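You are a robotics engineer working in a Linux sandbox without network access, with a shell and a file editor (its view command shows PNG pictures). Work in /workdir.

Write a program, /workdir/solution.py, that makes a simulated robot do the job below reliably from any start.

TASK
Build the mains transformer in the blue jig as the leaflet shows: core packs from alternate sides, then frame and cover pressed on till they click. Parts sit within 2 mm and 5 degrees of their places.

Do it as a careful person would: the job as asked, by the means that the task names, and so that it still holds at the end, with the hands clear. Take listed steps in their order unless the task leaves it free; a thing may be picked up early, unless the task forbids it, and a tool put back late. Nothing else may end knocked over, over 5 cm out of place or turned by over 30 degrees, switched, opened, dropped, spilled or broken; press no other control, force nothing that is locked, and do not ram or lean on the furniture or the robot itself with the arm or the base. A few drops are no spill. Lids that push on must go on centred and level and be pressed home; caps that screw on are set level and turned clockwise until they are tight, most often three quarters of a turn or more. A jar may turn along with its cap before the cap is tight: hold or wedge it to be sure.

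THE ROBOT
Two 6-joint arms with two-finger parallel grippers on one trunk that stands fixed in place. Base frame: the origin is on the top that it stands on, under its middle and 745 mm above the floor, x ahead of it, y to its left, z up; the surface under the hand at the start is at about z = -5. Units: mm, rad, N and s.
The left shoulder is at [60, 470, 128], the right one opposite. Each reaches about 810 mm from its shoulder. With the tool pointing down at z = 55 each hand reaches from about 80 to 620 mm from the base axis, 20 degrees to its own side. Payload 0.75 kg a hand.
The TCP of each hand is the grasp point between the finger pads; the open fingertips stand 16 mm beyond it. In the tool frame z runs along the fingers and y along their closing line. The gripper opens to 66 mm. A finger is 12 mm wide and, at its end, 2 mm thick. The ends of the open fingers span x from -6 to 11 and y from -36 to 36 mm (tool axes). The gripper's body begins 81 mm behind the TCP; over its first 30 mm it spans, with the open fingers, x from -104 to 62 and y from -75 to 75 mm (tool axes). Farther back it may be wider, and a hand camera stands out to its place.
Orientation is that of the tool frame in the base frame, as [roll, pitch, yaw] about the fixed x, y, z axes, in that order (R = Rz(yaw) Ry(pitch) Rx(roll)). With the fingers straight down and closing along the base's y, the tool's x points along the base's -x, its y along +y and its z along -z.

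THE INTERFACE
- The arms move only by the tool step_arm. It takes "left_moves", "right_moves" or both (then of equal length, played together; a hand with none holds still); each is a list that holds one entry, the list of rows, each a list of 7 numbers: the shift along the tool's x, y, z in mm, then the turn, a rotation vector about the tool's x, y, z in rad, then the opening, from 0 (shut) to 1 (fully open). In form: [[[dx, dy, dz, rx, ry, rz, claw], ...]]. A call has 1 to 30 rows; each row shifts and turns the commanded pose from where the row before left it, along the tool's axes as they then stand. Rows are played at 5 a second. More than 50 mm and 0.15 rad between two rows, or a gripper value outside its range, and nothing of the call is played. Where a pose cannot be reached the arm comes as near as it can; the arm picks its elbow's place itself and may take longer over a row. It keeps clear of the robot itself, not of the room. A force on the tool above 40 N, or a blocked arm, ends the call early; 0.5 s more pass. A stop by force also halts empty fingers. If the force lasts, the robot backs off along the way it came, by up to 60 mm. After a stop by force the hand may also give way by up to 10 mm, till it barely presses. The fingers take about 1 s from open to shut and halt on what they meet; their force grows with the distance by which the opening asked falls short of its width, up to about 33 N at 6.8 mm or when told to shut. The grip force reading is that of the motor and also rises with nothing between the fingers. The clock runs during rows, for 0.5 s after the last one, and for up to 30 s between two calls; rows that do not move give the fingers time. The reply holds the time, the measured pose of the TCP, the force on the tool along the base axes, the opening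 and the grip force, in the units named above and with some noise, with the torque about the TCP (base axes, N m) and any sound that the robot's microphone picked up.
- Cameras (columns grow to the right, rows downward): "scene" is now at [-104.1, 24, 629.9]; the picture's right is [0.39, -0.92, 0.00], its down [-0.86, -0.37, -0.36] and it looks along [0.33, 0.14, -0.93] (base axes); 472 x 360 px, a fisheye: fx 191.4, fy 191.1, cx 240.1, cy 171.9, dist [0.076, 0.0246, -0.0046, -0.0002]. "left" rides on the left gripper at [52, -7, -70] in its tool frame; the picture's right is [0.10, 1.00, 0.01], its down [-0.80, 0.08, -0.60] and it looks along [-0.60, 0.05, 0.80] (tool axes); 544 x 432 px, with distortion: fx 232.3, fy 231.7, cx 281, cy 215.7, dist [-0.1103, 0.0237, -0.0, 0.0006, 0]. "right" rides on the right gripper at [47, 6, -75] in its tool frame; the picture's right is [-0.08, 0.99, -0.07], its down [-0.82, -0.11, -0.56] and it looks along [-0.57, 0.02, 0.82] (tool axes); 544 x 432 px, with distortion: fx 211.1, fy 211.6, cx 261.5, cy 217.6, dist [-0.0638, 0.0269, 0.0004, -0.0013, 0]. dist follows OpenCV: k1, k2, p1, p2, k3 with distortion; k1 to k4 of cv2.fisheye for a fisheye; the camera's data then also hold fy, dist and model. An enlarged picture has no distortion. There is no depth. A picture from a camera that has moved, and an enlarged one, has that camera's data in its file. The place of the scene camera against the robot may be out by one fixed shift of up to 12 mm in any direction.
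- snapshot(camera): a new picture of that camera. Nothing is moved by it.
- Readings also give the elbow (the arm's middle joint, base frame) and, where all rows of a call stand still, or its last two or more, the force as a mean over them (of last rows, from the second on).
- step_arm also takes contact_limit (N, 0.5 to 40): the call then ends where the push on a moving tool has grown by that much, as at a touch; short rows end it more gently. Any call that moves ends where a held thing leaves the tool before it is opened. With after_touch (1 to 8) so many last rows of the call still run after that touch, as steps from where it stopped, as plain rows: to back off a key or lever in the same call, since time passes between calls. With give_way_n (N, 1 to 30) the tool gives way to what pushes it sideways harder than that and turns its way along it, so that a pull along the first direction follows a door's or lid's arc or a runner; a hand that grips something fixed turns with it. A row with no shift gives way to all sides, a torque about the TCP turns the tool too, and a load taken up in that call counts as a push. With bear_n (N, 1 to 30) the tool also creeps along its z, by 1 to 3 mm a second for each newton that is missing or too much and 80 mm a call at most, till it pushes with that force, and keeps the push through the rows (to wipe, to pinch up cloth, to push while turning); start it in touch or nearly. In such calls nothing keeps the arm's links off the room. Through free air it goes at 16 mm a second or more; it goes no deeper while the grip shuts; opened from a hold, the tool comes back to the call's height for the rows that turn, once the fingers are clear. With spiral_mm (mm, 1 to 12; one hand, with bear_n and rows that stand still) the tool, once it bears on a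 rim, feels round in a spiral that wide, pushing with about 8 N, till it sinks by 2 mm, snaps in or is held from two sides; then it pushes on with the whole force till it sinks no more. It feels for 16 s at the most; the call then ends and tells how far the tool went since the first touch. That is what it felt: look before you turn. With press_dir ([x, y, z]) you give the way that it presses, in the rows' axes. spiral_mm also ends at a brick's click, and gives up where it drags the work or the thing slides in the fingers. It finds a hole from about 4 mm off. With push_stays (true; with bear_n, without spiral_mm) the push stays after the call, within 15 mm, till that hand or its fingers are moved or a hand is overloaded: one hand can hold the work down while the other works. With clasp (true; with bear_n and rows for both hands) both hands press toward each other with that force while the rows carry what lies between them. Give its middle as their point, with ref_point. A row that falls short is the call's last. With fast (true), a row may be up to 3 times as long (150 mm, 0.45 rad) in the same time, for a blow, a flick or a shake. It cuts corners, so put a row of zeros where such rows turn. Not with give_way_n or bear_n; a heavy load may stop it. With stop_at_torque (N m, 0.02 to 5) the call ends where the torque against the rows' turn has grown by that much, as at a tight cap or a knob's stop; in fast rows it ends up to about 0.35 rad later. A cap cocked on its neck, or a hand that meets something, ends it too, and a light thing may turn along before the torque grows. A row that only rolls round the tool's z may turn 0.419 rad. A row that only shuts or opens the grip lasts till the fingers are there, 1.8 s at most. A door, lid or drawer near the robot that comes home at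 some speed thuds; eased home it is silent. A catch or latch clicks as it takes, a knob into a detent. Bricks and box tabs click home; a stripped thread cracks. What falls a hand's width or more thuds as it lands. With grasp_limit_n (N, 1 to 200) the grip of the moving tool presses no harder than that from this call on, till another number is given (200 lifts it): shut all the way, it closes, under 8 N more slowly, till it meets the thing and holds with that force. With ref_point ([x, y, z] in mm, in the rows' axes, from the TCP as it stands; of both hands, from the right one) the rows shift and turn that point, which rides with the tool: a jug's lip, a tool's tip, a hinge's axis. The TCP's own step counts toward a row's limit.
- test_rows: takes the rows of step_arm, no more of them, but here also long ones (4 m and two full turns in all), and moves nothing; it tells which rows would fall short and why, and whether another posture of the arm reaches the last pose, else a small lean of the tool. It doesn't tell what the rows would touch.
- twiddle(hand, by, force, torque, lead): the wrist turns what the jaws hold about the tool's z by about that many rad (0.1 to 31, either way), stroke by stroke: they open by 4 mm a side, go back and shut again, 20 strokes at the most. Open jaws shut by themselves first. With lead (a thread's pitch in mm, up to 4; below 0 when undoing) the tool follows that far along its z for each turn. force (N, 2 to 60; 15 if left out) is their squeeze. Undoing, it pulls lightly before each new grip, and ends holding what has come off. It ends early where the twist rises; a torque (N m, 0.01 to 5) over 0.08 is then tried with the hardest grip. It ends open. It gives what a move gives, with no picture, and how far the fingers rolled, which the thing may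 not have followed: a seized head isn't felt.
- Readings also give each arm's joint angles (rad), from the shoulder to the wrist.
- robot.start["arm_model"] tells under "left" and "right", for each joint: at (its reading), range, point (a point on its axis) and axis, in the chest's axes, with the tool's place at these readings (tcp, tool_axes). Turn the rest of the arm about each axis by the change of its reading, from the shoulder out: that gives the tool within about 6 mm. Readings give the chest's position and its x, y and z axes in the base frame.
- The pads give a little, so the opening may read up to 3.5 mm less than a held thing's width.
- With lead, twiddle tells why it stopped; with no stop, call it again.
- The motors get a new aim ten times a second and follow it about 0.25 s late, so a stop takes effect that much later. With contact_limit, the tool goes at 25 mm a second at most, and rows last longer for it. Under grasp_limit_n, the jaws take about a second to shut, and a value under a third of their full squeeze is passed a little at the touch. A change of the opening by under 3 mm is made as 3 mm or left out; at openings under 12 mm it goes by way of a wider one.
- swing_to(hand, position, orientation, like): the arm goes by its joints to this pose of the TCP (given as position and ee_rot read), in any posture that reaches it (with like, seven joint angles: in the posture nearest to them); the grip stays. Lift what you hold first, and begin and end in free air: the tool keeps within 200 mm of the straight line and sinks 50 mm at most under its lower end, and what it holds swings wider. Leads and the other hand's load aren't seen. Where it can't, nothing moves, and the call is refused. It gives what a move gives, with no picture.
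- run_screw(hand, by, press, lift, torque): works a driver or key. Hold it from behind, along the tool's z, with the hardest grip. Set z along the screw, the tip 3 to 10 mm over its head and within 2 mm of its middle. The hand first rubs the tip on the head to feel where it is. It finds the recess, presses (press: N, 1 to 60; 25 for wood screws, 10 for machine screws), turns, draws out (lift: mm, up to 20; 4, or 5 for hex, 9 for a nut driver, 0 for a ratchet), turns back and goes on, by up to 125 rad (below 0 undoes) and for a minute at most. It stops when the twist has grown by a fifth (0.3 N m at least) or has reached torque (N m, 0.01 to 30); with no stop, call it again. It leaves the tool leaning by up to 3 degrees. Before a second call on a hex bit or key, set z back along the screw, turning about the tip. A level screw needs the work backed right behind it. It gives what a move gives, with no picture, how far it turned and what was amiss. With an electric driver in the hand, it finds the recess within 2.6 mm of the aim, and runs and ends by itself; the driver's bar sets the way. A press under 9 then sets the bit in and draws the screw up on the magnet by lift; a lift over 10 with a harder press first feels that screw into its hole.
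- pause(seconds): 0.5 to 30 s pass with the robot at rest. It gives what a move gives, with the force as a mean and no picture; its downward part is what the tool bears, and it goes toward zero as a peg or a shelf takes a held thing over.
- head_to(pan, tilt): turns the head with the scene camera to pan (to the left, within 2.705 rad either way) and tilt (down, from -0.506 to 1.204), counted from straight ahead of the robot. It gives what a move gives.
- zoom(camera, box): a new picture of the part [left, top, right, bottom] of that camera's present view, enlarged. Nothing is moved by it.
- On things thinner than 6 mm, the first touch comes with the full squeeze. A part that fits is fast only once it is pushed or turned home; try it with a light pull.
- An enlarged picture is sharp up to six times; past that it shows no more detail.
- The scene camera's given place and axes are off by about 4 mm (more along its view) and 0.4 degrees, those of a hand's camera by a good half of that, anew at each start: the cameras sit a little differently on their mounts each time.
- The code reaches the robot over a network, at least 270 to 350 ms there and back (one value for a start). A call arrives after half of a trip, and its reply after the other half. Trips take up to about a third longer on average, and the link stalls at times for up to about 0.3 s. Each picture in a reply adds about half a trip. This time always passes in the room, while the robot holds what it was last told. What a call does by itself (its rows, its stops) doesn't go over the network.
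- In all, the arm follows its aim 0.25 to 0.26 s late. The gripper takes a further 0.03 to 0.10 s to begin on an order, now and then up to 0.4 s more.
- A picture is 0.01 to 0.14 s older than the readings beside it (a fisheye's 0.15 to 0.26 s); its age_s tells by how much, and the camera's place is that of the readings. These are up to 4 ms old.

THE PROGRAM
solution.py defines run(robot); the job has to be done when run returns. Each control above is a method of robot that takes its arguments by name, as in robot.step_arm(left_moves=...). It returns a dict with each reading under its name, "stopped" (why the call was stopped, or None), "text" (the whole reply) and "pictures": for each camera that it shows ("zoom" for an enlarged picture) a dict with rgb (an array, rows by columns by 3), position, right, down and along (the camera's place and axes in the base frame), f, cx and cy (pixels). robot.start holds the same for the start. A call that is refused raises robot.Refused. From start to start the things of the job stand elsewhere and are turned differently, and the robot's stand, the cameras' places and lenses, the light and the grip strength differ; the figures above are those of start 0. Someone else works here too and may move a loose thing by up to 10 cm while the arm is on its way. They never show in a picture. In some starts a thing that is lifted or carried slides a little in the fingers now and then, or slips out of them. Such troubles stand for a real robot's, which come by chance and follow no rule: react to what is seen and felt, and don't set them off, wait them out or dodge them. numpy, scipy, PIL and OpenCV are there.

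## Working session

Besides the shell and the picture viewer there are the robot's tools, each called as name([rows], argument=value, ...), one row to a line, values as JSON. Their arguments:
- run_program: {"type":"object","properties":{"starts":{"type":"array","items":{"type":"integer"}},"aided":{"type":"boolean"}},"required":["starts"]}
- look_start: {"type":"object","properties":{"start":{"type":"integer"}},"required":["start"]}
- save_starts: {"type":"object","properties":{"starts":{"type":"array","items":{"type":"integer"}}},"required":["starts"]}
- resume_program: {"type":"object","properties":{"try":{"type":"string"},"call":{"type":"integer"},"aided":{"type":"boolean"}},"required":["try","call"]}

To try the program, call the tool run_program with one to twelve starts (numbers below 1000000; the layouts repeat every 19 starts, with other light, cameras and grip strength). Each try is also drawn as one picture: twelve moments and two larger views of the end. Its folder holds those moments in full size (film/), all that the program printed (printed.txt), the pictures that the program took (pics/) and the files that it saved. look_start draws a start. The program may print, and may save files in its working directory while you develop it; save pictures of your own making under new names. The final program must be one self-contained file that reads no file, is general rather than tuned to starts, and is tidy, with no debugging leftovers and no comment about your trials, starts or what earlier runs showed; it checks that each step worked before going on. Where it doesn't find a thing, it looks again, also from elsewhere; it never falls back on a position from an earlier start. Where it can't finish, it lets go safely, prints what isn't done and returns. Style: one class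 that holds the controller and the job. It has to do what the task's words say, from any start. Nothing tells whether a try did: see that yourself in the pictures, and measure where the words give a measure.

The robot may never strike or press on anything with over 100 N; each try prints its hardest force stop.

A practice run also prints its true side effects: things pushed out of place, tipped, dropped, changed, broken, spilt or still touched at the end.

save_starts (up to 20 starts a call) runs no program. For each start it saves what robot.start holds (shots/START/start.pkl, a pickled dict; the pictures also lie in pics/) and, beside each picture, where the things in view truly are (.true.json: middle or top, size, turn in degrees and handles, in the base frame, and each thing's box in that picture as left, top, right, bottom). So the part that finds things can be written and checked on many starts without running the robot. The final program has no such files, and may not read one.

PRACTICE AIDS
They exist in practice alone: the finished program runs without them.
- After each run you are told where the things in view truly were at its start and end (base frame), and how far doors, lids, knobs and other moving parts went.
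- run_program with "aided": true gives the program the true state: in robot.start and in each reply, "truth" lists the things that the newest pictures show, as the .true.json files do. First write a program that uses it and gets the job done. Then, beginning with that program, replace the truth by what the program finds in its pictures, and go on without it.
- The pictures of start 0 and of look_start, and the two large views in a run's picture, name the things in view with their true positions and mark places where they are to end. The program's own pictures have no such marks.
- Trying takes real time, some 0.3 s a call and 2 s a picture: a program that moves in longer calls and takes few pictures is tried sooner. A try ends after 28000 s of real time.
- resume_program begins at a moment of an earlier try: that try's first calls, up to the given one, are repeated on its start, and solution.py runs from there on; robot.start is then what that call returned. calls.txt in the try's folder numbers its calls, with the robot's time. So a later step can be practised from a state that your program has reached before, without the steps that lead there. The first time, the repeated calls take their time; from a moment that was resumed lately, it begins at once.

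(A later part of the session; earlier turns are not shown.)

```bash
cd /workdir && ls && wc -l src/*.py && cat src/a_geom.py src/b_shapes.py
```

```text
dev
ed.py
exp.py
lg.py
make.py
mont.py
old
pics
resume.txt
runs
shots
show.py
solution.py
src
start0
   91 src/a_geom.py
  236 src/b_shapes.py
  204 src/c_vision.py
   66 src/d_arm.py
  148 src/e_search.py
  283 src/f_motion.py
  294 src/g_look.py
  418 src/h_job.py
 1740 total
"""Builds an EI mains transformer in its jig with two soft-jointed arms.

The scene camera finds the things.  The hand cameras then measure, by fitting
solid models to edges, where a part lies, how it sits in the fingers and where
the jig is; every fine move closes the loop on these measurements.
Lengths are in mm, angles in rad, and poses are 4 x 4 matrices.
"""
import itertools
from collections import namedtuple
from types import SimpleNamespace

import cv2
import numpy as np
from scipy.spatial import ConvexHull
from scipy.spatial.transform import Rotation

HANDS = ("left", "right")
DEG = np.pi / 180

Shape = namedtuple("Shape", "name solids low high points tangents bulges patches hue halo")
Body = namedtuple("Body", "shape pose scale", defaults=[1.0])
View = namedtuple("View", "picture pose f size tone maps")
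Fit = namedtuple("Fit", "body support information")
Plan = namedtuple("Plan", "cost arm index part grip rest", defaults=[None])


# ---------------------------------------------------------------- geometry

def frame(rot=None, at=None):
    pose = np.eye(4)
    if rot is not None:
        pose[:3, :3] = rot
    if at is not None:
        pose[:3, 3] = at
    return pose


def shift(x=0.0, y=0.0, z=0.0):
    return frame(at=(x, y, z))


def turn(x=0.0, y=0.0, z=0.0):
    """The pose that turns by a rotation vector."""
    return frame(cv2.Rodrigues(np.array([x, y, z], float))[0])


def inv(pose):
    return frame(pose[:3, :3].T, -pose[:3, :3].T @ pose[:3, 3])


def rotvec(pose):
    return Rotation.from_matrix(pose[:3, :3]).as_rotvec()


def apply(pose, points):
    return np.asarray(points, float) @ pose[:3, :3].T + pose[:3, 3]


def gap(a, b):
    """Shift and rotation vector that lead from pose a to b, in the outer axes."""
    return np.r_[b[:3, 3] - a[:3, 3], rotvec(b[:3, :3] @ a[:3, :3].T)]


def nudged(pose, step):
    """The pose after a shift and a turn about its own origin, in the outer axes."""
    return frame(turn(*step[3:6])[:3, :3] @ pose[:3, :3], pose[:3, 3] + step[:3])


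def yaw_of(pose):
    return np.arctan2(pose[1, 0] - pose[0, 1], pose[0, 0] + pose[1, 1])


def tilt_of(pose):
    return np.arccos(np.clip(pose[2, 2], -1, 1))


def flat(x, y, z, yaw):
    return shift(x, y, z) @ turn(z=yaw)


def norm(vector):
    return float(np.linalg.norm(vector))



def norms(vectors):
    return np.linalg.norm(vectors, axis=-1)


def between(a, b, share):
    return nudged(a, gap(a, b) * share)
# ------------------------------------------------------------------ shapes

def make_shape(name, solids, lines=None, spacing=1.5, patches=None, hue="grey", halo=0.4):
    """A shape: convex solids that block the view, and sample points along its edges.

    A line is given by its two ends; a rounded edge by the ends of its axis and
    the vector from there to its crest.  Patches are points that have its hue.
    """
    samples = []
    for line in lines or [solids[0][:2]]:
        a, b, bulge = np.array([*line, (0, 0, 0)][:3], float)
        count = max(1, int(round(norm(b - a) / spacing)) - 1)
        samples += [(a + (b - a) * (k + 1) / (count + 1), (b - a) / norm(b - a), bulge)
                    for k in range(count)]
    planes = [np.unique(ConvexHull(s).equations.round(6), axis=0) for s in solids]
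    every = np.concatenate(solids)
    return Shape(name, planes, every.min(0), every.max(0), *np.swapaxes(samples, 0, 1),
                 patches, hue, halo)


def block(xs, ys, zs):
    return np.array(list(itertools.product(xs, ys, zs)), float)


def both(half):
    return (-half, half)


def loop(points):
    return list(zip(points, points[1:] + points[:1]))


def ring(x, y, z):
    """The outline of a level rectangle with these half sides."""
    return loop([(-x, -y, z), (x, -y, z), (x, y, z), (-x, y, z)])


def posts(x, y, low, high):
    return [((a, b, low), (a, b, high)) for a in both(x) for b in both(y)]


def cage(x, y, low, high):
    return ring(x, y, low) + ring(x, y, high) + posts(x, y, low, high)


def pillow(x, y, low, high, radius):
    """The solid and the edges of a box with rounded edges."""
    centre = np.array([0, 0, (low + high) / 2])
    lines = [(a, b, radius * np.sign((np.add(a, b) / 2 - centre).round(6)) / np.sqrt(2))
             for a, b in cage(x - radius, y - radius, low + radius, high - radius)]
    cut = 0.3 * radius
    return block(both(x - cut), both(y - cut), (low + cut, high - cut)), lines


def disc(x, y, z, radius):
    return np.array([apply(flat(x, y, z, k * 30 * DEG), (radius, 0, 0)) for k in range(12)])


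def jig_shape():
    """Origin: the middle of the pocket, level with the deck; x runs along the deck."""
    x, y, pocket_x, pocket_y = 75, 22.9, 13.75, 18.05
    plate, lines = pillow(94.9, 44.85, -DECK, 8 - DECK, 2)
    solids = [plate, block(both(x), both(y), (-DECK, -POCKET))]
    solids += [block((s * pocket_x, s * x), both(y), (-POCKET - 1, 0)) for s in both(1)]
    solids += [block(both(x), (s * pocket_y, s * y), (-POCKET - 1, 0)) for s in both(1)]
    lines += cage(x, y, 8 - DECK, 0) + cage(pocket_x, pocket_y, -POCKET, 0)
    for bolt in block(both(85), both(35), [10 - DECK]):
        lines += loop([bolt + apply(turn(z=k * 60 * DEG), (0, 4.2, 0)) for k in range(6)])
    return make_shape("jig", solids, lines, 2.0)


def coil_shape():
    """Origin: the middle of its foot; the tunnel runs along x."""
    x, y, top, flange, winding = 13.1, 17.35, 49.85, 1.5, 16.7
    wide, floor, roof = 9.6, 7.35, 41.8
    terminals, lines = pillow(11.7, 13.15, 49.15, 53.35, 0.8)
    solids = [terminals]
    for xs, half, zs in (((-x, flange - x), y, (0, top)), ((x - flange, x), y, (0, top)),
                         (both(x), winding - 0.2, (3, top - 3))):
        solids += [block(xs, (s * wide, s * half), zs) for s in both(1)]
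        solids += [block(xs, both(half), z) for z in ((zs[0], floor), (roof, zs[1]))]
    for end in both(x):
        lines += loop([(end, -y, 0), (end, y, 0), (end, y, top), (end, -y, top)])
        lines += loop([(end, -wide, floor), (end, wide, floor),
                       (end, wide, roof), (end, -wide, roof)])
    lines += posts(x - flange, y, 0, top) + posts(8.15, winding, 7, 42)
    tape = np.r_[block((-5, 0, 5), both(winding), (15, 25, 35, 42)),
                 block((-5, 0, 5), both(15), [48])]
    return make_shape("coil", solids, lines, patches=tape, hue="yellow")


def e_shape():
    """Origin: the middle of its underside; the legs point along x."""
    solids = [block((-18, -9), both(27), (0, LAYER))]
    solids += [block(both(18), ys, (0, LAYER)) for ys in ((-27, -18), (-9, 9), (18, 27))]
    plan = [(-18, -27), (18, -27), (18, -18), (-9, -18), (-9, -9), (18, -9)]
    plan += [(a, -b) for a, b in plan[::-1]]
    lines = [line for z in (0, LAYER) for line in loop([(a, b, z) for a, b in plan])]
    lines += [((a, b, 0), (a, b, LAYER)) for a, b in plan]
    face = np.r_[block((-13.5, -4, 5, 14), (-22.5, -4, 4, 22.5), (0, LAYER)),
                 block([-13.5], both(13.5), (0, LAYER))]
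    return make_shape("E pack", solids, lines, patches=face)


def i_shape():
    """Origin: the middle of its underside; it runs along y."""
    return make_shape("I pack", [block(both(4.5), both(27), (0, LAYER))], cage(4.5, 27, 0, LAYER),
                 patches=block(both(1.5), np.linspace(-23, 23, 9), [LAYER]))


def frame_shape():
    """Origin: the middle of its foot; the two legs stand on either side along x."""
    x, y, top, wall, window_x, window_y, toe, knee = 25, 27, 35.3, 1.5, 14, 18.3, 26.3, 4
    solids, lines = [], ring(x, y, top) + ring(window_x, window_y, top)
    for s in both(1):
        leg = (s * (x - wall), s * x)
        solids += [block(leg, both(y), (knee, top)),
                   np.r_[block(leg, both(y), [knee]), block([s * toe], both(y), [0])],
                   block((s * window_x, s * x), both(y), (top - wall, top)),
                   block(both(x), (s * window_y, s * y), (top - wall, top))]
        lines += [((s * toe, -y, 0), (s * toe, y, 0)),
                  ((wall - x, s * y, top - wall), (x - wall, s * y, top - wall))]
    lines += posts(x, y, knee, top) + posts(x - wall, y, knee, top - wall)
    face = np.r_[block(both(19.5), (-22, -8, 8, 22), [top]), block(both(6), both(22.5), [top])]
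    return make_shape("frame", solids, lines, patches=face)


def cover_shape():
    """Origin: the middle of its rim."""
    solid, lines = pillow(14.65, 16.65, 0, 15.1, 1.25)
    return make_shape("cover", [solid], lines, 1.0, hue="orange",
                 patches=block((-11, 0, 11), (-13, 0, 13), (0, 15.1)))


def fingers_shape(opening):
    """Both fingers in the tool frame."""
    def section(side, up):
        inner, outer = opening / 2 - 0.06 + 0.096 * up, opening / 2 + 1.4 + 0.405 * up
        front, back, z = 8.6 + 0.213 * up, -1.48 - 0.351 * up, TIP[2] - up
        return [(back, side * inner, z), (front, side * inner, z),
                (front, side * outer, z), (back, side * outer, z)]
    solids, lines = [], []
    for side in both(1):
        end, root = section(side, 0), section(side, 30)
        solids.append(np.array(end + section(side, 70)))
        lines += [end[0:2], end[1:3], (end[0], root[0]), (end[2], root[2])]
    return make_shape("fingers", solids, lines, 1.0, halo=0.8)


DECK, POCKET, LAYER, REST = 29.7, 8.3, 8.0, 13.5
TIP = np.array([3.55, 0, 15.7])
JIG, COIL, E_PACK, I_PACK = jig_shape(), coil_shape(), e_shape(), i_shape()
FRAME, COVER = frame_shape(), cover_shape()
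BOARD = turn(x=60 * DEG)
LEAFLET = make_shape("leaflet", [np.r_[apply(BOARD, block(both(222), (-3, 320), [0])),
                                       block(both(222), [200], [0])]])
POLE = Body(make_shape("pole", [np.r_[disc(0, 0, -10, 56), disc(0, 0, 38, 54), disc(0, 0, 100, 31)],
                                np.r_[disc(0, 0, 100, 24), disc(-160, 0, 600, 28)]]), frame())
STAND = make_shape("arm stand", [block((-215, 125), both(115), (-140, -118)),
                                 np.r_[disc(0, 0, -128, 75), disc(0, 0, 60, 75)]])


def placed(body, pose):
    return body._replace(pose=pose)


def moved(body, by):
    return body._replace(pose=by @ body.pose)


def corners(body):
    return apply(body.pose, block(*zip(body.shape.low, body.shape.high)) * body.scale)


def middle(body):
    return apply(body.pose, (body.shape.low + body.shape.high) / 2 * body.scale)


def spun(body, angle):
    """The body, turned about the vertical through its middle."""
    return moved(body, flat(*middle(body), angle) @ frame(at=-middle(body)))


def up_of(body):
    """The axis of the body, with its sign, that points most nearly upward."""
    row = body.pose[2, :3]
    return np.sign(row) * (np.abs(row) == np.abs(row).max())


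def levelled(body):
    """The body, turned about its middle until it lies level on its nearest face."""
    axis = np.cross(body.pose[:3, :3] @ up_of(body), (0, 0, 1))
    by = turn(*axis / np.sinc(np.arcsin(norm(axis)) / np.pi))
    return moved(body, frame(at=middle(body)) @ by @ frame(at=-middle(body)))


def clearance(body, points):
    """How far each point lies outside the body, at least."""
    local = apply(inv(body.pose), points)
    return np.min([(local @ planes[:, :3].T + planes[:, 3] * body.scale).max(-1)
                   for planes in body.shape.solids], 0)


def overlap(a, b, margin=0.0):
    """Whether the outlines of two bodies on the table come within a margin of each other."""
    boxes = []
    for body in (a, b):
        centre, size, angle = cv2.minAreaRect(corners(body)[:, :2].astype(np.float32))
        boxes.append((centre, tuple(np.maximum(np.add(size, margin), 1)), angle))
    return cv2.rotatedRectangleIntersection(*boxes)[0] != cv2.INTERSECT_NONE


def hides(body, eye, points, grow=-0.05):
    """Which points the body, grown by a margin, hides from the eye."""
    back = inv(body.pose)
    eye = apply(back, eye) / body.scale
    rays = apply(back, points) / body.scale - eye
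    hidden = np.zeros(len(rays), bool)
    for planes in body.shape.solids:
        rate = planes[:, :3] @ rays.T
        rate[np.abs(rate) < 1e-9] = 1e-9
        when = (grow - planes[:, 3] - planes[:, :3] @ eye)[:, None] / rate
        hidden |= np.where(rate < 0, when, 0).max(0) < np.where(rate > 0, when, 1).min(0)
    return hidden


def edges(body, eye):
    """Points and tangents of the body's edges as seen from the eye, and which of them exist."""
    points = apply(body.pose, body.shape.points * body.scale)
    tangents = body.shape.tangents @ body.pose[:3, :3].T
    bulges = body.shape.bulges @ body.pose[:3, :3].T * body.scale
    aside = np.cross(points - eye, tangents)
    aside /= norms(aside)[:, None] + 1e-9
    radius, lean = norms(bulges), (aside * bulges).sum(1)
    return (points + aside * (np.sign(lean) * radius)[:, None], tangents,
            np.abs(lean) >= 0.707 * radius)
```

```bash
cd /workdir && cat src/c_vision.py src/d_arm.py
```

```text
# ------------------------------------------------------------------ vision

BINS = 12


def project(picture, points):
    """Pixels of points given in the camera's own frame, with its distortion."""
    x, y, z = np.moveaxis(np.asarray(points, float), -1, 0)
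    k = picture.get("dist")
    if picture.get("model") == "fisheye":
        radius = np.hypot(x, y) + 1e-9
        angle = np.arctan2(radius, z)
        gain = angle * np.polyval([*k[::-1], 1], angle ** 2) / radius
    else:
        gain = 1 / np.maximum(z, 1.0)
        if k is not None:
            square = np.minimum((x * x + y * y) * gain ** 2, 4)
            gain = gain * (1 + k[0] * square + k[1] * square ** 2)
    return np.stack([picture["f"] * gain * x + picture["cx"],
                     picture.get("fy", picture["f"]) * gain * y + picture["cy"]], -1)


def camera_pose(picture):
    u, _, v = np.linalg.svd(np.array([picture[k] for k in ("right", "down", "along")]).T)
    return frame(u @ v, picture["position"])


def make_view(picture, pose):
    """A picture without distortion, and the pose of its camera."""
    tone = np.log(picture["rgb"].astype(np.float32) + 25)
    grey = tone.mean(2, keepdims=True)
    return View(picture, pose, picture["f"], np.array(tone.shape[1::-1]),
                cv2.GaussianBlur(grey + 1.6 * (tone - grey), (0, 0), 0.8), {})


def pixels(view, points):
    return project(view.picture, apply(inv(view.pose), points))


def depth(view, points):
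    return (points - view.pose[:3, 3]) @ view.pose[:3, 2]


def density(view, body):
    """Pixels to a mm at the body."""
    return view.f / max(depth(view, middle(body)), 40)


def inside(view, uv, border=3):
    return ((uv > border) & (uv < view.size - 1 - border)).all(-1)


def colours(view, points):
    uv = pixels(view, points)
    uv = np.round(uv[inside(view, uv, 0)]).astype(int)
    return view.picture["rgb"][uv[:, 1], uv[:, 0]].astype(float)


def across(view, points, tangents):
    """Pixels, unit normals in the picture, and pixels to a mm along each edge."""
    uv = pixels(view, points)
    along = pixels(view, points + 0.1 * tangents) - uv
    length = norms(along) + 1e-9
    return uv, along[:, ::-1] * [-1, 1] / length[:, None], 10 * length


def outline(view, body, others=(), clip=True, apart=0.0):
    """Points and tangents of the body's edges that the camera can see past the others.

    Creases that run within apart (pixels) of a contour are left out.
    """
    eye = view.pose[:3, 3]
    points, tangents, keep = edges(body, eye)
    sight = (points - eye) / norms(points - eye)[:, None]
    keep &= (depth(view, points) > 15) & (inside(view, pixels(view, points)) | (not clip))
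    keep &= np.abs((sight * tangents).sum(1)) < 0.97
    for other, grow in [(body, -0.05)] + [(b, b.shape.halo) for b in others]:
        keep[keep] = ~hides(other, eye, points[keep], grow)
    points, tangents, sight = points[keep], tangents[keep], sight[keep]
    if not (apart and len(points)):
        return points, tangents
    crease = hides(body, eye, points + 0.8 * sight, -0.02)
    uv, normals, stretch = across(view, points, tangents)
    to = uv[~crease] - uv[crease][:, None]
    normal = normals[crease][:, None]
    beside = ((np.abs((normals[~crease] * normal).sum(2)) > 0.95)
              & (np.abs((to * normal).sum(2)) < apart)
              & (np.abs((to[..., ::-1] * normal) @ [1, -1]) < 1.5 * stretch[crease, None] + 1))
    crease[crease] = beside.any(1)
    return points[~crease], tangents[~crease]


def crossings(view, uv, normals, stretch, reach):
    """Offsets (pixels) and strengths (0 to 1) of the picture's edges along each normal."""
    steps = np.arange(-reach - 2, reach + 3, dtype=np.float32)
    along = normals[:, ::-1] * [1, -1] * np.clip(0.45 * stretch, 0.8, 3.5)[:, None]
    profile = 0
    for tap in range(-2, 3):
        grid = (uv + tap * along)[:, None] + steps[:, None] * normals[:, None]
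        profile = profile + cv2.remap(view.tone, grid.astype(np.float32), None,
                                      cv2.INTER_LINEAR, borderMode=cv2.BORDER_REPLICATE)
    slope = norms(profile[:, 2:] - profile[:, :-2]) / 10
    base = cv2.morphologyEx(slope, cv2.MORPH_OPEN, np.ones((1, 9), np.uint8))[:, 1:-1]
    before, here, after = slope[:, :-2], slope[:, 1:-1], slope[:, 2:]
    peak = (here > before) & (here >= after)
    rise = (here - 0.7 * base) ** 2
    offsets = peak * 0.5 * (after - before) / (np.abs(2 * here - before - after) + 1e-9)
    return steps[2:-2] + offsets, peak * rise / (rise + 0.012 ** 2)


def edge_maps(view, shrink):
    """For each direction, how strongly an edge of it passes each coarse pixel."""
    if shrink not in view.maps:
        tone = cv2.GaussianBlur(view.tone, (0, 0), 1.0 if shrink > 2 else 0.6)
        gx, gy = cv2.Sobel(tone, cv2.CV_32F, 1, 0) / 8, cv2.Sobel(tone, cv2.CV_32F, 0, 1) / 8
        xx, yy, xy = (gx * gx).sum(2), (gy * gy).sum(2), (gx * gy).sum(2)
        slope, angle = np.sqrt(xx + yy), 0.5 * np.arctan2(2 * xy, xx - yy)
        rows, cols = np.indices(slope.shape, np.float32)
        near, far = [[cv2.remap(slope, cols + d * np.cos(angle), rows + d * np.sin(angle),
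                                cv2.INTER_LINEAR, borderMode=cv2.BORDER_REPLICATE)
                      for d in both(step)] for step in (1.6, 4.0)]
        rise = np.maximum(slope - np.minimum(*far), 0) ** 2
        strength = (slope >= np.maximum(*near)) * rise / (rise + 0.008 ** 2)
        width, height = view.size // shrink
        maps = []
        for way in np.arange(BINS, dtype=np.float32) * np.float32(np.pi / BINS):
            thin = strength * np.exp(9 * (np.cos(2 * (angle - way)) - 1))
            thick = cv2.dilate(thin, np.ones((shrink | 1, shrink | 1), np.uint8))
            small = cv2.resize(thick[:height * shrink, :width * shrink], (width, height),
                               interpolation=cv2.INTER_AREA)
            maps.append(cv2.GaussianBlur(small, (0, 0), 0.7))
        view.maps[shrink] = np.array(maps)
    return view.maps[shrink]


def sweep(view, guesses, others, reach, keep=3, cell=1.0, apart=3.0, least=0.0):
    """Slides each guess across the picture by up to reach (mm); gives the best bodies."""
    fine = density(view, guesses[0])
    shrink = int(np.clip(round(fine * cell), 1, 8))
    span = int(np.ceil(reach * fine / shrink))
    maps = np.pad(edge_maps(view, shrink), ((0, 0), (2 * span, 2 * span), (2 * span, 2 * span)))
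    found = []
    for body in guesses:
        points, tangents = outline(view, body, others, clip=False)
        if len(points) < 8:
            continue
        pick = slice(None, None, max(1, len(points) // 120))
        uv, normals, _ = across(view, points[pick], tangents[pick])
        ways = np.round(np.arctan2(normals[:, 1], normals[:, 0]) * BINS / np.pi).astype(int) % BINS
        total = np.zeros((2 * span + 1, 2 * span + 1), np.float32)
        for (col, row), way in zip(np.floor((uv + 0.5) / shrink).astype(int) + span, ways):
            if 0 <= col < maps.shape[2] - 2 * span and 0 <= row < maps.shape[1] - 2 * span:
                total += maps[way, row:row + 2 * span + 1, col:col + 2 * span + 1]
        stride = view.pose[:3, :2] * shrink * depth(view, points).mean() / view.f
        for _ in range(2):
            row, col = np.unravel_index(total.argmax(), total.shape)
            found.append((total[row, col] / len(uv),
                          moved(body, frame(at=stride @ [col - span, row - span]))))
            total[max(row - 2, 0):row + 3, max(col - 2, 0):col + 3] = 0
    best = []
    for score, body in sorted(found, key=lambda item: -item[0]):
        if len(best) == keep or score < least:
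            break
        if all(np.abs(corners(body) - corners(b)).max() > apart for b in best):
            best.append(body)
    return best


def spread(place, height, tilt, yaw, scale=1e-5):
    """The covariance of a pose (three shifts, three turns) and of its scale."""
    return np.diag(np.square([place, place, height, tilt, tilt, yaw, scale]))


def fit(view, body, others, doubt, prior=None, reach=2.0):
    """Fits a body to the edges in a view; doubt is the covariance of the prior pose."""
    prior = body if prior is None else placed(body, prior)
    stiffness = np.linalg.inv(doubt)
    for wide, narrow in ((reach, reach / 2), (reach / 2, reach / 5), (reach / 5, 0)):
        points, tangents = outline(view, body, others, apart=2.5 + 1.5 * wide * density(view, body))
        if len(points) < 8:
            return Fit(body, 0.0, stiffness)
        uv, normals, stretch = across(view, points, tangents)
        local = apply(inv(view.pose), points)
        fine = view.f / local[:, 2]
        slant = -(normals * local[:, :2]).sum(1) / local[:, 2]
        pull = (np.c_[normals, slant] * fine[:, None]) @ view.pose[:3, :3].T
        lever = points - body.pose[:3, 3]
        rates = np.c_[pull, np.cross(lever, pull), (lever * pull).sum(1)]
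        offsets, strengths = crossings(view, uv, normals, stretch,
                                       int(np.clip(2.2 * wide * np.median(fine), 6, 60)))
        share = np.clip(stretch / fine, 0.2, 1)
        strayed = np.r_[gap(prior.pose, body.pose), np.log(body.scale / prior.scale)]
        step = np.zeros(7)
        for blur in np.linspace(wide, narrow, 8):
            sigma = np.hypot(0.7, (0.6 * blur + 0.12) * fine)
            miss = offsets - (rates @ step)[:, None]
            likely = strengths * np.exp(-0.5 * (miss / sigma[:, None]) ** 2)
            mass = likely.sum(1)
            weight = share * mass / (mass + 0.25) / sigma ** 2
            information = (rates.T * weight) @ rates
            drive = rates.T @ (weight * (likely * miss).sum(1) / (mass + 1e-9))
            step += np.linalg.solve(information + stiffness, drive - stiffness @ (strayed + step))
        body = Body(body.shape, nudged(body.pose, step), body.scale * np.exp(step[6]))
    return Fit(body, np.average(likely.max(1), weights=share), information)
# --------------------------------------------------------------- kinematics

UPPER_ARM, FOREARM, HAND = np.array([59.55, 0, 300.0]), 300.0, 199.8
JOINT_LOW = np.array([-2.9, -1.7, 0.55, -2.9, 0.15, -2.9])
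JOINT_HIGH = np.array([2.9, 1.1, 2.98, 2.9, 2.07, 2.9])
PARKED = np.array([0, -0.3, 1.6, 0, 1.84, 0])
STIFFNESS = np.array([60, 140, 170, 50, 80, 15]) * 1e3
SCATTER = np.array([1.7, 2.7, 3.5, 1.5, 2.5, 2.5]) * 1e-3
BREAKAWAY = np.array([1.5, 1, 1, 3.5, 2.5, 4]) * 1e-3
DOWN = turn(y=np.pi)

# Spheres (link, x, y, z, radius) that cover the arm; link 6 is the tool.
SPHERES = np.array(
    [(1, 0, 0, z, 48) for z in (100, 160, 220, 280)]
    + [(2, 0, 0, z, 45) for z in (0, 60, 120, 180, 240, 300)]
    + [(6, x, 0, z, 30) for x in (-76, -38, 0, 34) for z in (-109, -140)]
    + [(6, 0, y, -100, 22) for y in (-55, -30, 30, 55)]
    + [(6, 0, side * y, z, 17) for side in both(1) for y, z in ((42, -30), (50, -60))])


def links(shoulder, q):
    """Poses of the six links, each at its joint, and of the tool."""
    steps = (flat(*shoulder, q[0]), turn(y=q[1]), frame(at=UPPER_ARM) @ turn(y=q[2]),
             turn(z=q[3]), shift(z=FOREARM) @ turn(y=q[4]), turn(z=q[5]), shift(z=HAND))
    return np.array(list(itertools.accumulate(steps, np.matmul)))


def forward(shoulder, q):
    return links(shoulder, q)[-1]


def jacobian(shoulder, q, point=None):
    """How a point that rides with the tool shifts and turns with each joint."""
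    poses = links(shoulder, q)
    axes = poses[range(6), :3, (2, 1, 1, 2, 1, 2)]
    point = poses[6, :3, 3] if point is None else point
    return np.c_[np.cross(axes, point - poses[:6, :3, 3]), axes].T


def inverse(shoulder, tool):
    """Joint angles with the elbow up; the arm is stretched where it is too short."""
    x, y, z = tool[:3, 3] - HAND * tool[:3, 2] - shoulder
    upper, far = norm(UPPER_ARM), norm((x, y, z))
    cosine = np.clip((far ** 2 - upper ** 2 - FOREARM ** 2) / (2 * upper * FOREARM), -1, 1)
    bend, kink = np.arccos(cosine), np.arctan2(UPPER_ARM[0], UPPER_ARM[2])
    lift = np.arctan2(FOREARM * np.sin(bend), upper + FOREARM * cosine)
    q = [np.arctan2(y, x), np.arctan2(np.hypot(x, y), z) - lift - kink, bend + kink]
    w = (turn(z=q[0]) @ turn(y=q[1] + q[2]))[:3, :3].T @ tool[:3, :3]
    return np.array(q + [np.arctan2(w[1, 2], w[0, 2]), np.arccos(np.clip(w[2, 2], -1, 1)),
                         np.arctan2(w[2, 1], -w[2, 0])])


def droop(q):
    """How far the arm's own weight pulls the joints off their command."""
    fore = FOREARM * np.sin(q[1] + q[2])
    whole = fore + UPPER_ARM @ (np.cos(q[1]), 0, np.sin(q[1]))
    return np.array([0, 0.062 * whole - 9, 0.024 * fore, 0, 0, 0]) * 1e-3


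def drag(q):
    """How far friction holds the moving joints behind their command."""
    return np.array([5.5, 4.2, 4, 1.5, 2, 5]) * 1e-3 + 0.45 * droop(q)


def within_range(q):
    return bool(((q > JOINT_LOW) & (q < JOINT_HIGH)).all())
```

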